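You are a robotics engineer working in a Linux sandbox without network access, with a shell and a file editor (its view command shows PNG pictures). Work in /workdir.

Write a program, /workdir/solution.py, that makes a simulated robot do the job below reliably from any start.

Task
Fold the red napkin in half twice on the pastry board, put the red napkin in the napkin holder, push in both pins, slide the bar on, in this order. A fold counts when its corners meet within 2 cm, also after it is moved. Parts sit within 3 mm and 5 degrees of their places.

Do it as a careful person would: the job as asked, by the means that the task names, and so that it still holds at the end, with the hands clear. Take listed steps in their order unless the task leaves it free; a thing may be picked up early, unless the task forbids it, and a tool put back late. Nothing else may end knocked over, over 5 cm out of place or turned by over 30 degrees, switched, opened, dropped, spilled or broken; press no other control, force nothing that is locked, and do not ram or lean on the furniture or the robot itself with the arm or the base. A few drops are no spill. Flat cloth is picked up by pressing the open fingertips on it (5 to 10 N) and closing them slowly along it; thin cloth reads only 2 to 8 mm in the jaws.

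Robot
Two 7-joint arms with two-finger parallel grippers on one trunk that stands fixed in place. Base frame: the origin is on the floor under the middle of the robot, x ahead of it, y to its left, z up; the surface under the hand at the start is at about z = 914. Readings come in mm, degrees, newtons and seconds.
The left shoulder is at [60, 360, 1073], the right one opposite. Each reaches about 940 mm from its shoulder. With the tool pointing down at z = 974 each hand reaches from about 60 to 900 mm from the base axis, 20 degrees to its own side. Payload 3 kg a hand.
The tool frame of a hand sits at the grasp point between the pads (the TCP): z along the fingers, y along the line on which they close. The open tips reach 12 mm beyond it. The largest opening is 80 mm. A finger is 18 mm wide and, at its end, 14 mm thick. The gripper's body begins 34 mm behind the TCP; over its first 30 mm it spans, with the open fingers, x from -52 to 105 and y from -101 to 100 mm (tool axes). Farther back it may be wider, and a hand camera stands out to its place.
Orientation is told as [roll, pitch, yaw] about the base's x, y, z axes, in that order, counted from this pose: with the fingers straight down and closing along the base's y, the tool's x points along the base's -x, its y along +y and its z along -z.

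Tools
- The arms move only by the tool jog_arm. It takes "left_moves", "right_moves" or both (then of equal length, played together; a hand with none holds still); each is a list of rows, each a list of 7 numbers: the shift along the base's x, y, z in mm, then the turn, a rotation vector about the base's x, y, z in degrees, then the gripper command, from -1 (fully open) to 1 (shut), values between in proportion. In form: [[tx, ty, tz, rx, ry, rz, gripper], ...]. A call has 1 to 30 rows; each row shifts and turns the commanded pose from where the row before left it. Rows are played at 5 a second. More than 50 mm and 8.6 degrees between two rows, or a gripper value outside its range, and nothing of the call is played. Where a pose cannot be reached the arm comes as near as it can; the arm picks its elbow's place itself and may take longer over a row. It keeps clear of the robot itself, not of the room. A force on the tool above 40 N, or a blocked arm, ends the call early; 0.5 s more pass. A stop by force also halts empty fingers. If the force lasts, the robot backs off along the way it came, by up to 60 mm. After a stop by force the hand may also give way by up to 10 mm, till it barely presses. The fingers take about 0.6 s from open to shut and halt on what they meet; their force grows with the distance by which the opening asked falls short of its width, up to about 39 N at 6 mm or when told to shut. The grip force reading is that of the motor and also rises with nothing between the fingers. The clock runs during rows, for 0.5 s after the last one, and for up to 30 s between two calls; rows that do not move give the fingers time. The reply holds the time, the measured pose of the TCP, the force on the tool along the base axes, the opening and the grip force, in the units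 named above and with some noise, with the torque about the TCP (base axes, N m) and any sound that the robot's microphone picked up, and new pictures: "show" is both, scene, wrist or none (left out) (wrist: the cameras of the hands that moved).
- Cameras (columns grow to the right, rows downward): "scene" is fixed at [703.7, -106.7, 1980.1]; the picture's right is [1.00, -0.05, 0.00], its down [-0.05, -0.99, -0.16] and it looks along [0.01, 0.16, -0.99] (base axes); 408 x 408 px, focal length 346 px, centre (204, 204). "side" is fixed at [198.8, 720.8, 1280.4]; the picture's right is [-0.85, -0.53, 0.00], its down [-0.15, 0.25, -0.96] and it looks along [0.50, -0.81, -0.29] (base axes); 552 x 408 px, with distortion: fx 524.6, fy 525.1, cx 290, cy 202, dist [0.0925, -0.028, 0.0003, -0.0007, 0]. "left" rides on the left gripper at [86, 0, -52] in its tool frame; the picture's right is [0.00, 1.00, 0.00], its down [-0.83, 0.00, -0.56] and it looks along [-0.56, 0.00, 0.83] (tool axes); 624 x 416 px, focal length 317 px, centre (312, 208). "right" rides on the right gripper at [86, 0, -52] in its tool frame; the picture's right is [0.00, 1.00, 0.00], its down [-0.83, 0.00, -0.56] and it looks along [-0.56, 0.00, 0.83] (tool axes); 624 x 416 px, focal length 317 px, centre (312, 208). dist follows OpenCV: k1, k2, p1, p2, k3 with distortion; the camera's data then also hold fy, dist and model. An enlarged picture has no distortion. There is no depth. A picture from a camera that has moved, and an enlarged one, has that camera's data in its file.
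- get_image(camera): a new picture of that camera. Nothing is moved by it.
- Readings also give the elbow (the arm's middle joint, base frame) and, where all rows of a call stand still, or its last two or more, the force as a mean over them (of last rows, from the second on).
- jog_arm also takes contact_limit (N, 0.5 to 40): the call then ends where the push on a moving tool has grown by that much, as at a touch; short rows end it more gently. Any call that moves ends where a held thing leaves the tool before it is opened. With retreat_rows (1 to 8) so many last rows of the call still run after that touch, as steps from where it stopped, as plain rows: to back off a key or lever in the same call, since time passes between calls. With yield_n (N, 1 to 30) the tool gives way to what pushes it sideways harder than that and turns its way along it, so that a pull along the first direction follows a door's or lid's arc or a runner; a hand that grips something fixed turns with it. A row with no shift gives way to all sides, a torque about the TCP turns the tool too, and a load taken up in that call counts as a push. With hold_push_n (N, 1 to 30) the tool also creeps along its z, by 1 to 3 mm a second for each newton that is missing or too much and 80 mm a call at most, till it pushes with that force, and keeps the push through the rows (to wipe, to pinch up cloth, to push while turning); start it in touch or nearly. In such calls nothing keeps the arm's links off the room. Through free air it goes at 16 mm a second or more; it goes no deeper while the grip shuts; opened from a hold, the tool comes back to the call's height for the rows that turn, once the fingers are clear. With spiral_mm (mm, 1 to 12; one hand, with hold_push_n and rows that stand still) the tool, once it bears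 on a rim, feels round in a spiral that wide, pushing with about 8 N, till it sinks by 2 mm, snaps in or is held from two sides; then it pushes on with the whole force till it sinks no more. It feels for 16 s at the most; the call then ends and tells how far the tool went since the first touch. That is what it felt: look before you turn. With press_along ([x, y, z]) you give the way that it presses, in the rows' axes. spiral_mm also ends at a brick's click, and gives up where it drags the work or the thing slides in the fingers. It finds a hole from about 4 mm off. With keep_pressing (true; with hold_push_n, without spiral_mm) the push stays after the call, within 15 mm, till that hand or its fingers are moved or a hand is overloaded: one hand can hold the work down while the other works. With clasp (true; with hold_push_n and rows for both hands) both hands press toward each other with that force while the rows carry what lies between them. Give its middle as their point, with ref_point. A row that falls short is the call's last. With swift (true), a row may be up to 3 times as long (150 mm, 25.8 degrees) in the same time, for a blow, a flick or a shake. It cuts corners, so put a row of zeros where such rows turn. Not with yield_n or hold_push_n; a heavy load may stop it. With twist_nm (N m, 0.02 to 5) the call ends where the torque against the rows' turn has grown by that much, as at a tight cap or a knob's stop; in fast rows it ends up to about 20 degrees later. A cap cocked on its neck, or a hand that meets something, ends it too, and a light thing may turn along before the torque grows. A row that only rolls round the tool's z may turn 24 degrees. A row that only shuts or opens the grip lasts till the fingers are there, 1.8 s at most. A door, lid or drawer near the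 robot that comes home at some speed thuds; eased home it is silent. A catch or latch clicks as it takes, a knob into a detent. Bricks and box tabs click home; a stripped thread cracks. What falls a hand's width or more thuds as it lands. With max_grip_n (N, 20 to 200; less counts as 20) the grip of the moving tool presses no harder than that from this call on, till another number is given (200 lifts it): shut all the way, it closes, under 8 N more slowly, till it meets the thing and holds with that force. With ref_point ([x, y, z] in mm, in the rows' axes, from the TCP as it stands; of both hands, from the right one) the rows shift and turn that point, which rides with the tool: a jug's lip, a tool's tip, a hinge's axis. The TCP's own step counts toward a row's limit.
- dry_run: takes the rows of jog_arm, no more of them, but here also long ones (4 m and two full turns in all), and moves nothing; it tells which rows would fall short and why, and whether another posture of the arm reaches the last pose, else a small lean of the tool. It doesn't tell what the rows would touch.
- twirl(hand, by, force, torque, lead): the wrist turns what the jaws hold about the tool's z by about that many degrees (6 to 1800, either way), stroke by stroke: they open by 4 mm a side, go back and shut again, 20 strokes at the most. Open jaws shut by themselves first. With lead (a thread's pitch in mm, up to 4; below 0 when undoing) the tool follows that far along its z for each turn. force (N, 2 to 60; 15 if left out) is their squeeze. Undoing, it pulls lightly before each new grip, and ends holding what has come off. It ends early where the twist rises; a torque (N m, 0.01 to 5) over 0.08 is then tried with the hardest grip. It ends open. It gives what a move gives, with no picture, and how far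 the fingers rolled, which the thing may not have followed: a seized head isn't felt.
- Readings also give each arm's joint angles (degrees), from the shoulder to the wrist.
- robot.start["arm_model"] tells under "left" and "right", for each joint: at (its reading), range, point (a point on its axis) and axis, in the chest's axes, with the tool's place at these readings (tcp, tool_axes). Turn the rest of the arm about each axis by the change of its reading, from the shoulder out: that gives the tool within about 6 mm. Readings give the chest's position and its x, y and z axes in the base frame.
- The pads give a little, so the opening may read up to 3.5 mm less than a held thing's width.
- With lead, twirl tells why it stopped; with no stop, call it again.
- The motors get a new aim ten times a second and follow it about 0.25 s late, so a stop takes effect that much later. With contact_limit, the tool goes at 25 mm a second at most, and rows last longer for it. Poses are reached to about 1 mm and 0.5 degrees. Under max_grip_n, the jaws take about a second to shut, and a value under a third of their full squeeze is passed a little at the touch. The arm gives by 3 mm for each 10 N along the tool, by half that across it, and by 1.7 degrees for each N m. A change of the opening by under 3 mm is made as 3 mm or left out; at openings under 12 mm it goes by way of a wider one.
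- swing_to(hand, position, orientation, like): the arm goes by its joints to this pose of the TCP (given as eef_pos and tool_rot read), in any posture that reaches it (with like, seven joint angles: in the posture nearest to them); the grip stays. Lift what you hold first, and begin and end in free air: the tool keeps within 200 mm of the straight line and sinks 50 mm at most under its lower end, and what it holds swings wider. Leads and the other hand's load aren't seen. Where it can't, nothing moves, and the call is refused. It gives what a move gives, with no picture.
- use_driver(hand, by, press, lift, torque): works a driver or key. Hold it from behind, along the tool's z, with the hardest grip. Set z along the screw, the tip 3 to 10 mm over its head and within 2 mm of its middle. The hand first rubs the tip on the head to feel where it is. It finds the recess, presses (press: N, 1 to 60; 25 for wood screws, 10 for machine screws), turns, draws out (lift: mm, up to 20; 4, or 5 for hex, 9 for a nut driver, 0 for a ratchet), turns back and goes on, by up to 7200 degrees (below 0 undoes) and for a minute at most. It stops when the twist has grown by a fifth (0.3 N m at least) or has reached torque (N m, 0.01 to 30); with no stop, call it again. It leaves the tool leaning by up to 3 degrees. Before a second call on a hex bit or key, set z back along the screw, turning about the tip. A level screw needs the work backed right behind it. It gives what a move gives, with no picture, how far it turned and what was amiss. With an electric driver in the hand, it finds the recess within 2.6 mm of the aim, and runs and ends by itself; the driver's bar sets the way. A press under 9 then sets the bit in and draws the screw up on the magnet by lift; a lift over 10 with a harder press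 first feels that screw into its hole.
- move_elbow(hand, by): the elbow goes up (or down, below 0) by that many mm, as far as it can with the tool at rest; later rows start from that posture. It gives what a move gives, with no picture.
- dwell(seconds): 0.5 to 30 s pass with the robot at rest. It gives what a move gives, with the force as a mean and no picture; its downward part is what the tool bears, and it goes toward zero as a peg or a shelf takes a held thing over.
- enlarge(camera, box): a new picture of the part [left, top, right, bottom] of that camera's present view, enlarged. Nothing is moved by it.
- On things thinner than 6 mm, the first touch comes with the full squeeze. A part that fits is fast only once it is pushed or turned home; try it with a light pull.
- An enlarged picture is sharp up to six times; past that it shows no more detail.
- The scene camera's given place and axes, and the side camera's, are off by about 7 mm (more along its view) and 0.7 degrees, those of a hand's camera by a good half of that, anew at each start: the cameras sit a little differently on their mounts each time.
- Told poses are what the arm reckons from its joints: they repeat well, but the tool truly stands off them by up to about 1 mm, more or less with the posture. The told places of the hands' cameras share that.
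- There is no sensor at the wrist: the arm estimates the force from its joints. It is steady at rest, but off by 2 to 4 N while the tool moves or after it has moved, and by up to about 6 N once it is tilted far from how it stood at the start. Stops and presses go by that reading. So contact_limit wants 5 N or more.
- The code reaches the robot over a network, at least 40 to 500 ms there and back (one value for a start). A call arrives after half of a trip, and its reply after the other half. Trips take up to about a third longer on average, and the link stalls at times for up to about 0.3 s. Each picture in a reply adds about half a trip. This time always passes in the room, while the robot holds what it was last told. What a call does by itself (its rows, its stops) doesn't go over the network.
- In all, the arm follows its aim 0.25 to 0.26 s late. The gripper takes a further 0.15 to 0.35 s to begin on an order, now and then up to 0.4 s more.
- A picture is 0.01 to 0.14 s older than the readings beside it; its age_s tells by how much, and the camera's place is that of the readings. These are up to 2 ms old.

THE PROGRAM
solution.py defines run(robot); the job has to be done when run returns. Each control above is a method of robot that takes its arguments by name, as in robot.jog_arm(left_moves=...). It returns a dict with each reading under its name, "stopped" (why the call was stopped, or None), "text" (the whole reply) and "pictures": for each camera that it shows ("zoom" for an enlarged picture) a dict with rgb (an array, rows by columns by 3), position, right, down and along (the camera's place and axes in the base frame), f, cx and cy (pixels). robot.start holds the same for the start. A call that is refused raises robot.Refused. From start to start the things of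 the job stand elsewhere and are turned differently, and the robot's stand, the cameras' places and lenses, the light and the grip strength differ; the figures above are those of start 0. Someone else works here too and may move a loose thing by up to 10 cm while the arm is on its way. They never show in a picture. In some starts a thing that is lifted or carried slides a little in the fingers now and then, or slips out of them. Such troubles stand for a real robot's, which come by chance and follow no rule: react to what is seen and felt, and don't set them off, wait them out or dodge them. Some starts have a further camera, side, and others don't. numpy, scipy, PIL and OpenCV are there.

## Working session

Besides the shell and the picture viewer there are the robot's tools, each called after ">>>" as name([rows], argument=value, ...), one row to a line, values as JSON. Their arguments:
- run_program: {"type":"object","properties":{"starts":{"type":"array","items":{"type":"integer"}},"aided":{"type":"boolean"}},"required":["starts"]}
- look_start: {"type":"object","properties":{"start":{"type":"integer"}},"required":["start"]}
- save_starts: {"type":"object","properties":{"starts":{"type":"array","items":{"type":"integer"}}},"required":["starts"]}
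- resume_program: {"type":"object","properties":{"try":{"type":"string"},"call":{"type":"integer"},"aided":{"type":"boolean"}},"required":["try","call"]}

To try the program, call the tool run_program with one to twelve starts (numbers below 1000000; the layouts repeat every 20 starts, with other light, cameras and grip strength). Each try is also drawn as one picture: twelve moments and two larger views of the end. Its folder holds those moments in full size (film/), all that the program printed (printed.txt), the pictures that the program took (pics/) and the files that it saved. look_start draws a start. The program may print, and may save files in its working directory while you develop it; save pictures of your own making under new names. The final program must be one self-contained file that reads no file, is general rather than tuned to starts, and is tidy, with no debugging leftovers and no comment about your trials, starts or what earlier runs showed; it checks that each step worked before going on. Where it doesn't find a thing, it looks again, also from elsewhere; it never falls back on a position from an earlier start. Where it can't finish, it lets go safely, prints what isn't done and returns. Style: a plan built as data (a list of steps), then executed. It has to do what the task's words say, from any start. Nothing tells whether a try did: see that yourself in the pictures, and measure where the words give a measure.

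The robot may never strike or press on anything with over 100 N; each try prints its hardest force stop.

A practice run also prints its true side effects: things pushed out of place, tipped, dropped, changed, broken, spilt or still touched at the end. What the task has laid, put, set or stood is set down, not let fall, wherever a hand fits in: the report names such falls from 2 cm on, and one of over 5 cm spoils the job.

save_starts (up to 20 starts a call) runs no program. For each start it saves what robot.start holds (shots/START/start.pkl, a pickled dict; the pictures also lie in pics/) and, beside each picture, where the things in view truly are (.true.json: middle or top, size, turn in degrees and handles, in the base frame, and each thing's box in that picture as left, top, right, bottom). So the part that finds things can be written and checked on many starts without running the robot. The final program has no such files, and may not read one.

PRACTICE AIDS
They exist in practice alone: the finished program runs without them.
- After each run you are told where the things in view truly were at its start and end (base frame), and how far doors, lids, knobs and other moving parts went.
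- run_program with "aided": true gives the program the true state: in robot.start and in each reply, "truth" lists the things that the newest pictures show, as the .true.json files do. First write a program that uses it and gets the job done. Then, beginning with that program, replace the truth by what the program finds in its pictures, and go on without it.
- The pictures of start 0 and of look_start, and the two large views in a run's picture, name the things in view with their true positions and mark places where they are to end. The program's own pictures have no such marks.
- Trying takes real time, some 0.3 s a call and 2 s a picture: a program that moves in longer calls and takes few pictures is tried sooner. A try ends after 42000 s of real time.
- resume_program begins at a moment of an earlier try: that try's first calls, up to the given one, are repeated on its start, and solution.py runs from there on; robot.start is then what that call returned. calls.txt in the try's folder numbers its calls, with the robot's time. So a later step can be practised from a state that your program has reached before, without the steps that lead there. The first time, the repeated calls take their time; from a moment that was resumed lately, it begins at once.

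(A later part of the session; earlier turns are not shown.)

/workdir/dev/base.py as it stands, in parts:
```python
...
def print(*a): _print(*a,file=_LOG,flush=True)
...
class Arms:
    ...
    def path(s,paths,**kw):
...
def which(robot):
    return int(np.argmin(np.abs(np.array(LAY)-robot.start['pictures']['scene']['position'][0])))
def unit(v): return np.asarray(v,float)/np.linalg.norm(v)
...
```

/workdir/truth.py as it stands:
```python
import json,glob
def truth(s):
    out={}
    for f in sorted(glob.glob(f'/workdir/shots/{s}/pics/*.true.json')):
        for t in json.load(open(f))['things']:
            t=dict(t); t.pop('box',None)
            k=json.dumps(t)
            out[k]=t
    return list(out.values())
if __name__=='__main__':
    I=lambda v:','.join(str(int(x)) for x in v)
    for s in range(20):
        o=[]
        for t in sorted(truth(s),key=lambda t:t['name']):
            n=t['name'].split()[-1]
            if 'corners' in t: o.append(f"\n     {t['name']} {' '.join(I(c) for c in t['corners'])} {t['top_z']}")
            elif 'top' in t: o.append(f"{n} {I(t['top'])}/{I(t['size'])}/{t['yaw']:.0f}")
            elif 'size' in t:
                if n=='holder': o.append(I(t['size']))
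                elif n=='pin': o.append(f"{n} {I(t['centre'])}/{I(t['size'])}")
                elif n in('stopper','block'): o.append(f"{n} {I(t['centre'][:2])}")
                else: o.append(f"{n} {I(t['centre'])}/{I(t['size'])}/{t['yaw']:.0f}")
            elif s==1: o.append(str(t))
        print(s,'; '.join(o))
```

View /workdir/v/g.png

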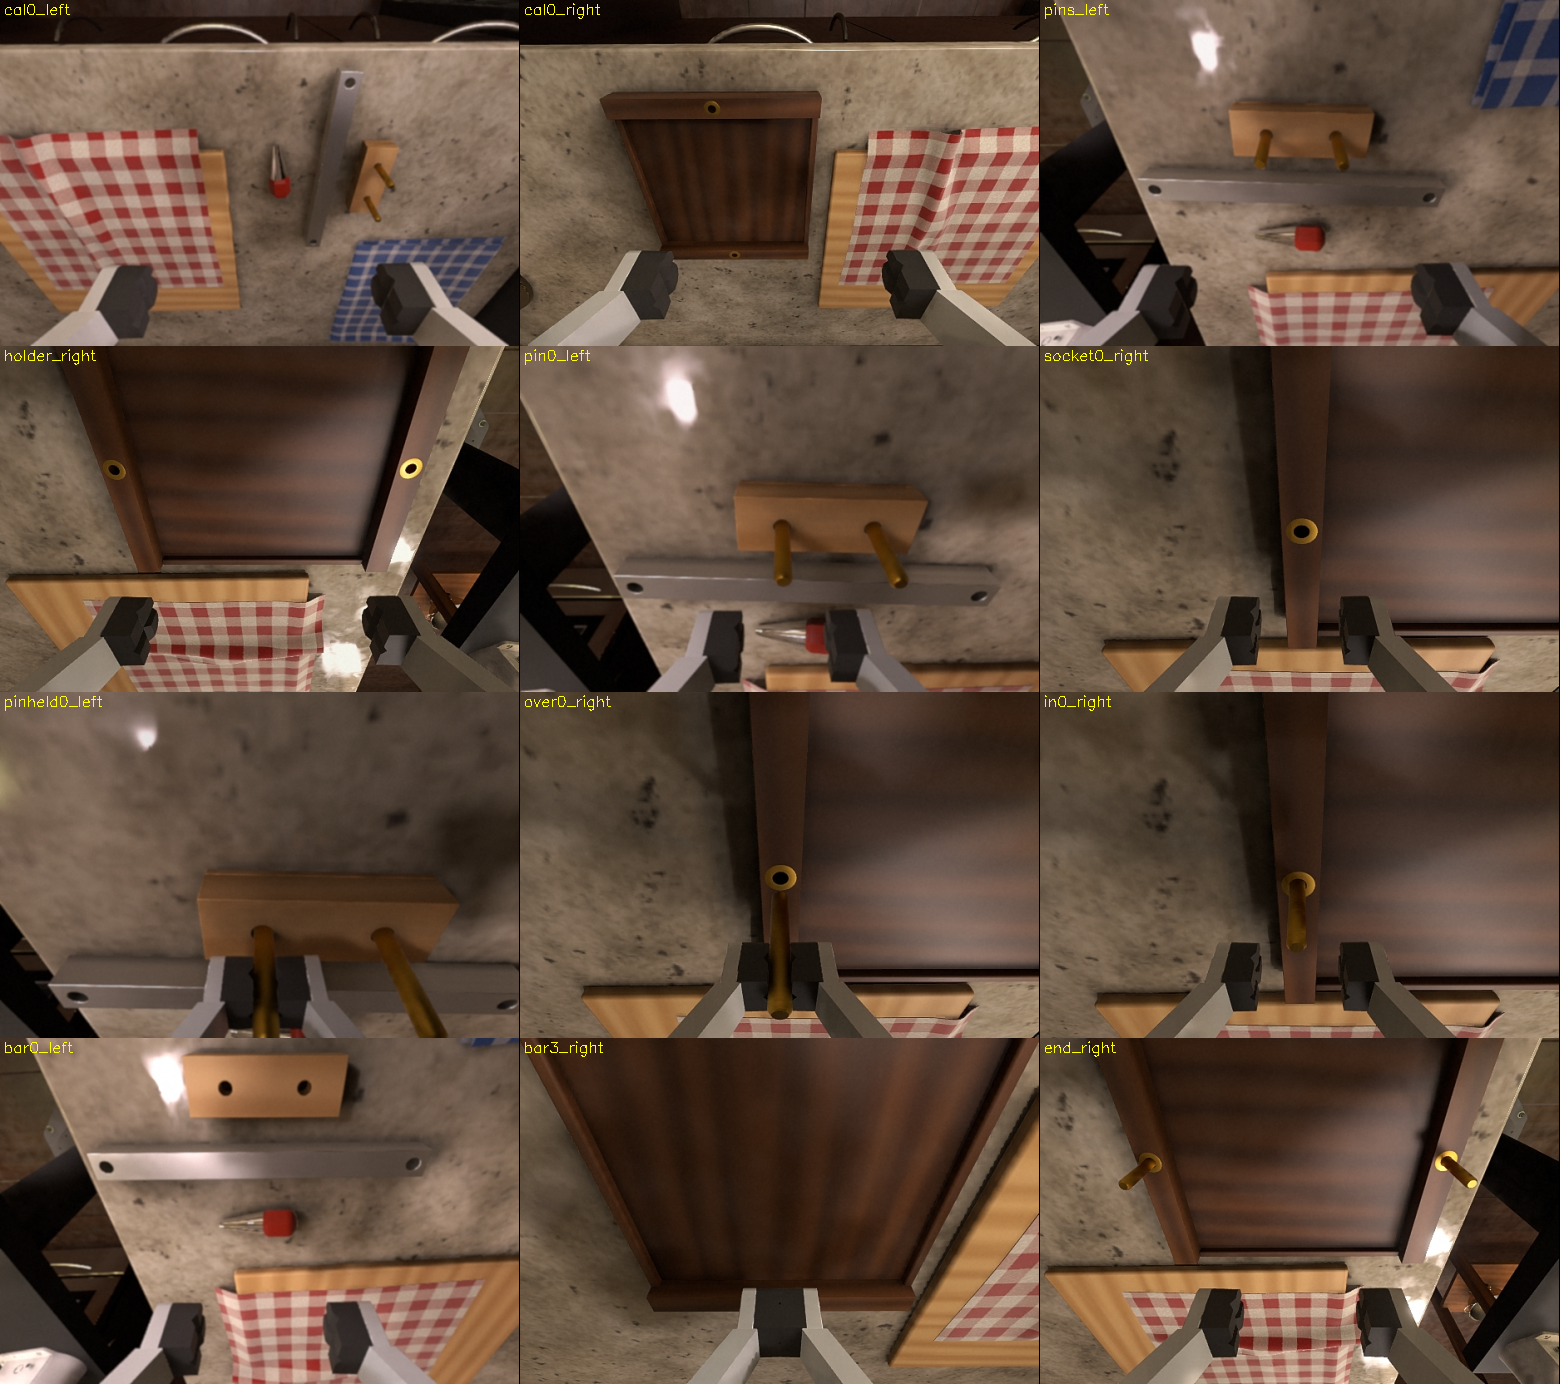

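```bash
cd /workdir && d=runs/013_start17; sed 's/\.0\b//g;s/, /,/g;s/real=[0-9.]* //' $d/log.txt | tail -n 24 | cut -c1-130; grep -h ">> stopped" $d/log.txt | head -2
cat > dev/cal.py <<'E'
import numpy as np, cv2, pickle, math, glob, time
from scipy.spatial.transform import Rotation as Rot
from scipy.optimize import least_squares
def V(*a): return np.array(a,float)
def rotv(v): return Rot.from_rotvec(np.asarray(v,float),degrees=True).as_matrix()
class View:
    def __init__(s,p,mount=np.zeros(6)):
        s.p=p; s.rgb=p['rgb']; A=np.array([p['right'],p['down'],p['along']],float).T
        s.axes=A@rotv(mount[3:]); s.eye=np.array(p['position'])+A@mount[:3]; s.f=p['f']; s.c=V(p['cx'],p['cy'])-OFF
    def pixel(s,X):
        d=(np.asarray(X,float)-s.eye)@s.axes
        return s.c+s.f*d[...,:2]/np.maximum(d[...,2:],1)
    def point(s,uv,z):
        uv=np.asarray(uv,float); d=np.concatenate([(uv-s.c)/s.f,np.ones(uv.shape[:-1]+(1,))],-1)@s.axes.T
        return s.eye+d*((z-s.eye[2])/d[...,2])[...,None]
    def flat(s,lo,hi,z,res):
        x,y=np.meshgrid(np.arange(lo[0],hi[0],res),np.arange(lo[1],hi[1],res))
        uv=s.pixel(np.dstack([x,y,np.full(x.shape,z)])).astype(np.float32)
        h,w=s.rgb.shape[:2]
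        ok=(uv[...,0]>1)&(uv[...,0]<w-2)&(uv[...,1]>1)&(uv[...,1]<285)
        return cv2.remap(s.rgb,uv[...,0],uv[...,1],cv2.INTER_LINEAR),ok
OFF=0.5
def matches(a,b,z):
    lo,hi=V(480,-600),V(1000,600); out=[]; G=[]
    for v in(a,b):
        im,ok=v.flat(lo,hi,z,1.0); g=np.log(im[...,1].astype(np.float32)+10)
        G.append((cv2.GaussianBlur(g,(0,0),1.2)-cv2.GaussianBlur(g,(0,0),7),ok.astype(np.uint8)))
    r,s=14,16
    ok=cv2.erode(G[0][1],np.ones((2*r+9,)*2),borderValue=0)&cv2.erode(G[1][1],np.ones((2*r+15,)*2),borderValue=0)
    ok[:r+s+1]=0;ok[-r-s-1:]=0;ok[:,:r+s+1]=0;ok[:,-r-s-1:]=0
    pts=cv2.goodFeaturesToTrack(G[0][0],250,.002,14,mask=ok,blockSize=9)
    for x,y in([] if pts is None else pts[:,0].astype(int)):
        S=cv2.matchTemplate(G[1][0][y-r-s:y+r+s+1,x-r-s:x+r+s+1],G[0][0][y-r:y+r+1,x-r:x+r+1],cv2.TM_CCOEFF_NORMED)
        j,i=np.unravel_index(S.argmax(),S.shape)
        if S[j,i]>.8 and 0<i<2*s and 0<j<2*s:
            sub=lambda l,c,r:.5*(l-r)/(l-2*c+r)
            d=V(i-s+sub(*S[j,i-1:i+2]),j-s+sub(*S[j-1:j+2,i]))
            out.append([a.pixel([*(lo+(x,y)),z]),b.pixel([*(lo+(x,y)+d),z])])
    return np.array(out).reshape(-1,2,2)
def solve(P,z0=914):
    vs=[View(p) for p in P]
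    M={(i,j):matches(vs[i],vs[j],z0+4) for i in range(len(P)) for j in range(i)}
    def tri(m):
        vs=[View(p,m) for p in P]; R=[];Zs=[]
        for (i,j),uv in M.items():
            e0=(vs[i].point(uv[:,0],z0)-vs[j].point(uv[:,1],z0))[:,:2]; e1=(vs[i].point(uv[:,0],z0+1)-vs[j].point(uv[:,1],z0+1))[:,:2]-e0
            h=-((e0*e1).sum(1)-5e-4*5)/((e1*e1).sum(1)+5e-4); R.append((e0+e1*h[:,None]).ravel()); Zs.append(h+z0)
        return np.concatenate(R),np.concatenate(Zs)
    f=least_squares(lambda m:np.r_[tri(m)[0],m/V(4,4,4,.4,.4,.4)*.3],np.zeros(6),loss='soft_l1',f_scale=.4)
    r,zs=tri(f.x)
    return f.x,[len(m) for m in M.values()],np.median(np.abs(r)),np.median(zs[abs(zs-914)<5]),np.median(zs[abs(zs-927)<4])
if __name__=='__main__':
    np.set_printoptions(precision=2,suppress=True)
    for d in('runs/013_start0','runs/013_start17'):
        for h in('left','right'):
            P=[pickle.load(open(f'{d}/cal{k}_{h}.pkl','rb')) for k in range(4)]
            t=time.time(); print(d,h,*solve(P),time.time()-t)
            print('   no tilt',*solve(P[:3]))
            Q=[pickle.load(open(f,'rb')) for f in sorted(glob.glob(f'{d}/*_{h}.pkl')) if any(k in f for k in('pins','holder','socket','pin0','pin1','bar0','bar1'))]
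            print('   more',*[x for i,x in enumerate(solve(P+Q)) if i!=1])
    print({k:v for k,v in P[0].items() if k not in('rgb','truth')})
E
python3 dev/cal.py
```

```text
t=103.6 n=12 | l [728.3,302.2,1009.6] [-0.3,0,1.2] F[-0.4,-0.3,-0.3] gap 44 0.1 
t=105.5 n=5 | l [728.5,302.4,929.2] [-0.3,0,1] F[1.3,0.2,-1.7] gap 44 0.1 
t=107.3 n=1 | l [728.3,302.3,928.7] [-0.3,0,1] F[1.5,0.1,-1.9] gap 21.8 38.6 
t=108.8 n=4 | l [728.3,302.5,980.5] [-0.3,0.1,1] F[0.3,-0.6,-2.6] gap 21.8 39.2 
[0.16,0.09,-0.06] [([728,303,974],1,0)]
t=110.9 n=6 | l [720.5,90.7,980.1] [0,0.2,0.3] F[1.7,-0.1,-4.8] gap 21.8 38.4 
t=112.1 n=1 | l [720.6,90.2,950.2] [-0.1,0.2,0.2] F[-0.4,0.1,-3.8] gap 21.8 38.4 
t=114.2 n=7 | l [720.9,90.2,941.5] [-0.2,0,0.2] F[-1.1,-0.3,5.5] gap 21.8 39.1 
t=115.7 n=1 | l [720.9,90.3,941.8] [-0.1,0,0.2] F[1.1,2.2,0] gap 43.8 0 
t=116.7 n=2 | l [720.3,90.4,1009.6] [-0.1,0,0.2] F[-0.5,0,-2] gap 43.8 0 
t=119.9 n=12 | l [600.2,400.6,1079.4] [-0.2,0,0.3] F[1.2,1.4,-0.6] gap 43.8 0.1 | r [720,90.8,1008.7] [-0.1,-5,0.1] F[-0.6,-0.7,0.
t=121.6 n=4 | r [720.4,90.2,944.1] [-0.1,-5.1,0.2] F[-1.4,-1.3,-0.5] gap 43.7 0 
t=122.9 n=1 | r [720.5,90.1,944.4] [-0.1,-5.1,0.2] F[-1.3,-1.5,-0.3] gap 21.8 39.2 
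t=124.6 n=5 | r [720.2,90.4,1019.9] [-0.1,-5.1,0.2] F[-0.6,0,-3.4] gap 21.8 39.2 
[([721,91,1011],0,0)]
t=127.5 n=10 | r [690.4,-299,1020.3] [0,-5.1,0.3] F[0,-1.4,-1.4] gap 21.8 39.3 
[([691,-299,1011],0,0)]
t=132.5 n=23 | r [690.6,-299.5,957.8] [0,-5.1,0.2] F[-1.2,-2.3,-0.7] gap 21.8 39.4 stopped in row 20 (right hand): the force on th
   >> stopped in row 20 (right hand): the force on the tool changed by as much as was asked; the commanded pose now lies on the ro
[([692,-299,949],0,0)]
t=134 n=1 | r [690.6,-299.4,957.9] [0,-5.2,0.2] F[-0.8,-2.2,0.1] gap 43.8 0.1 
t=135.5 n=4 | r [689.7,-299.9,1079.3] [-0.1,-5.1,0.2] F[0.1,-0.2,1] gap 43.8 0.1 
t=138.6 n=12 | r [689.9,-300.6,1080.4] [0.4,-0.2,90.2] F[-1.1,-1.8,1] gap 43.8 0 
1798715851.3586674
   >> stopped in row 7 (left hand): the force on the tool changed by as much as was asked; the commanded pose now lies on the row's line, as far along as the tool got
   >> stopped in row 7 (left hand): the force on the tool changed by as much as was asked; the commanded pose now lies on the row's line, as far along as the tool got
runs/013_start0 left [-1.8  -1.88  6.29 -0.19  0.17  0.53] [93, 68, 42, 62, 50, 22] 0.10878747231185036 913.0243388400438 925.4877547749371 0.6183531284332275
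   no tilt [-2.02  1.58  1.36 -0.2   0.21  0.6 ] [93, 68, 42] 0.12474464219518744 918.8622970373256 928.4953590999352
   more [-1.94 -1.8   6.34 -0.18  0.19  0.52] 0.12576415055429702 913.0515411969011 925.6927422773099
runs/013_start0 right [-0.16  2.04  2.3   0.05 -0.06 -0.07] [51, 26, 30, 30, 52, 33] 0.278933538840066 914.2873747001269 926.4269785991578 0.5745244026184082
   no tilt [ 0.1   2.37  1.24 -0.1  -0.13 -0.19] [51, 26, 30] 0.242233587678107 914.7494185793369 928.3260204073488
   more [-0.    1.75  1.65  0.08 -0.13  0.2 ] 0.3426270867498481 913.7428971704973 925.913544950119
runs/013_start17 left [-1.71  1.27  4.76  0.   -0.2   0.28] [83, 70, 46, 56, 43, 25] 0.143003303587942 912.4848393615657 924.9736192316113 0.572467565536499
   no tilt [-1.73  4.59  0.32  0.1  -0.21  0.24] [83, 70, 46] 0.13471279717360035 917.380899640056 930.0355920874008
   more [-1.75  1.46  4.86  0.06 -0.16 -0.06] 0.22414464086690344 912.5618519833263 925.214526495944
runs/013_start17 right [-2.83 -3.96 -1.46 -0.61  0.16 -0.67] [29, 14, 29, 23, 40, 24] 0.5547193769618881 915.0485442824204 926.2708105433178 0.5640244483947754
   no tilt [ 1.25 -0.76 -0.08 -1.22 -0.34 -2.74] [29, 14, 29] 0.9385761710526239 915.036469372674 928.1496649139292
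   more [-2.75 -2.78 -1.54 -0.21  0.16 -0.31] 0.5416725541446885 914.369411247344 925.757792513364
{'position': array([ 473.2, -230.7, 1201.8]), 'right': array([0., 1., 0.]), 'down': array([ 0.83, -0.  ,  0.56]), 'along': array([ 0.56, -0.  , -0.83]), 'f': 316.9, 'cx': 312.0, 'cy': 208.0, 'age_s': 0.037}
```

```bash
cd /workdir && cat > dev/col.py <<'E'
import sys; sys.path[:0]=['.','dev']
from cal import *
from truth import truth
np.set_printoptions(precision=2,suppress=True,linewidth=200)
def feat(c):
    c=np.log(np.asarray(c,float)+4); return np.stack([c[...,0]-c[...,1],c[...,1]-c[...,2],np.exp(c[...,0])],-1)
ims=[]
for s in range(20):
    S=pickle.load(open(f'shots/{s}/start.pkl','rb')); T=truth(s); g=lambda n:[t for t in T if t['name']==n]
    h=('left','right')[s%2]; v=View(S['pictures'][h]); im=cv2.GaussianBlur(v.rgb,(0,0),.8)
    def samp(X):
        uv=v.pixel(np.array(X)).round().astype(int); uv=uv[(uv[:,0]>0)&(uv[:,0]<623)&(uv[:,1]>0)&(uv[:,1]<290)]
        return feat(im[uv[:,1],uv[:,0]])
    rng=np.random.default_rng(0); U=lambda a,b:np.c_[rng.uniform(-a,a,3000),rng.uniform(-b,b,3000),np.zeros(3000)]
    n=samp(g('red napkin')[0]['centre']+U(125,125)); n=n[np.argsort(n[:,0])]; k=len(n)
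    B=[t for t in g('pastry board') if 'top' in t][0]['top']+U(162,162); B=B[np.abs(B-g('red napkin')[0]['centre'])[:,:2].max(1)>165]
    o=dict(w=n[:k//6],p=n[k*2//5:k*3//5],r=n[-k//6:],b=samp(B),c=samp(V(700,0,914)+U(170,500)*[1,.05,1]+[0,500 if h=='left' else -500,0]))
    if h=='right': o['h']=samp(V(690,-325,922)+U(80,70))
    else: o['bar']=samp(g('weight bar')[0]['centre']+V(0,0,9)+U(100,4)@rotv([0,0,g('weight bar')[0]['yaw']]).T)
    print(s,h[0],*[f"{k} {np.median(x[:,0]):.2f},{np.median(x[:,1]):.2f},{np.median(x[:,2]):.0f}" for k,x in o.items() if len(x)],sep=' | ')
    ims.append(cv2.resize(v.rgb[:,:,::-1],(390,260),interpolation=cv2.INTER_AREA))
print(S['pictures']['left']['down'].tolist())
cv2.imwrite('v/g.png',np.vstack([np.hstack(ims[i:i+4]) for i in range(0,20,4)]))
E
python3 dev/col.py
```

```text
0 | l | w 0.15,0.10,194 | p 0.29,0.11,174 | r 0.83,0.10,146 | c 0.17,0.16,135 | bar 0.18,0.13,82
1 | r | w 0.14,0.17,174 | p 0.31,0.17,154 | r 0.96,0.18,126 | b 0.37,0.53,144 | c 0.16,0.24,98 | h 0.51,0.52,43
2 | l | w 0.14,0.13,162 | p 0.31,0.13,141 | r 0.94,0.12,118 | b 0.38,0.54,93 | c 0.17,0.18,117 | bar 0.17,0.18,61
3 | r | w 0.15,0.13,195 | p 0.32,0.13,167 | r 1.07,0.14,136 | b 0.37,0.48,146 | c 0.19,0.20,119 | h 0.50,0.42,62
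4 | l | w 0.12,0.17,154 | p 0.29,0.17,135 | r 0.91,0.17,111 | b 0.35,0.53,136 | c 0.15,0.22,106 | bar 0.15,0.21,58
5 | r | w 0.13,0.13,198 | p 0.29,0.14,174 | r 0.92,0.14,147 | b 0.33,0.51,183 | c 0.16,0.21,135 | h 0.51,0.52,53
6 | l | w 0.17,0.15,189 | p 0.32,0.16,165 | r 0.92,0.15,141 | c 0.20,0.21,107 | bar 0.19,0.15,86
7 | r | w 0.15,0.16,217 | p 0.30,0.18,190 | r 0.96,0.17,156 | b 0.34,0.51,203 | c 0.18,0.25,143 | h 0.51,0.52,62
8 | l | w 0.14,0.09,167 | p 0.30,0.09,148 | r 0.88,0.09,122 | b 0.35,0.44,142 | c 0.16,0.14,110 | bar 0.16,0.10,61
9 | r | w 0.06,0.13,167 | p 0.23,0.13,148 | r 0.90,0.13,121 | b 0.25,0.43,159 | c 0.09,0.20,110 | h 0.42,0.46,45
10 | l | w 0.14,0.18,163 | p 0.30,0.18,143 | r 0.94,0.19,119 | b 0.33,0.53,143 | c 0.16,0.23,106 | bar 0.18,0.25,59
11 | r | w 0.17,0.13,204 | p 0.34,0.13,181 | r 0.97,0.13,150 | b 0.40,0.50,143 | c 0.21,0.20,140 | h 0.56,0.49,63
12 | l | w 0.16,0.14,200 | p 0.31,0.15,176 | r 0.92,0.13,148 | b 0.37,0.52,190 | c 0.19,0.21,141
13 | r | w 0.13,0.13,171 | p 0.30,0.13,148 | r 0.99,0.13,117 | b 0.36,0.50,138 | c 0.16,0.20,92 | h 0.49,0.46,46
14 | l | w 0.13,0.17,176 | p 0.29,0.18,157 | r 0.90,0.19,130 | b 0.35,0.55,140 | c 0.15,0.23,108 | bar 0.14,0.16,72
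15 | r | w 0.15,0.13,184 | p 0.31,0.14,160 | r 0.95,0.14,131 | b 0.34,0.48,178 | c 0.17,0.21,130 | h 0.54,0.55,43
16 | l | w 0.18,0.18,184 | p 0.34,0.18,162 | r 0.89,0.18,136 | c 0.22,0.24,139 | bar 0.21,0.21,78
17 | r | w 0.07,0.09,199 | p 0.22,0.11,175 | r 0.85,0.10,145 | b 0.27,0.45,182 | c 0.10,0.17,146 | h 0.43,0.45,46
18 | l | w 0.15,0.17,170 | p 0.32,0.17,150 | r 0.93,0.17,123 | b 0.22,0.28,112 | c 0.17,0.22,119 | bar 0.18,0.20,58
19 | r | w 0.14,0.14,176 | p 0.31,0.15,152 | r 1.00,0.15,123 | b 0.37,0.51,145 | c 0.17,0.22,110 | h 0.50,0.47,49
[0.8276, 0.0005, 0.5613]
```

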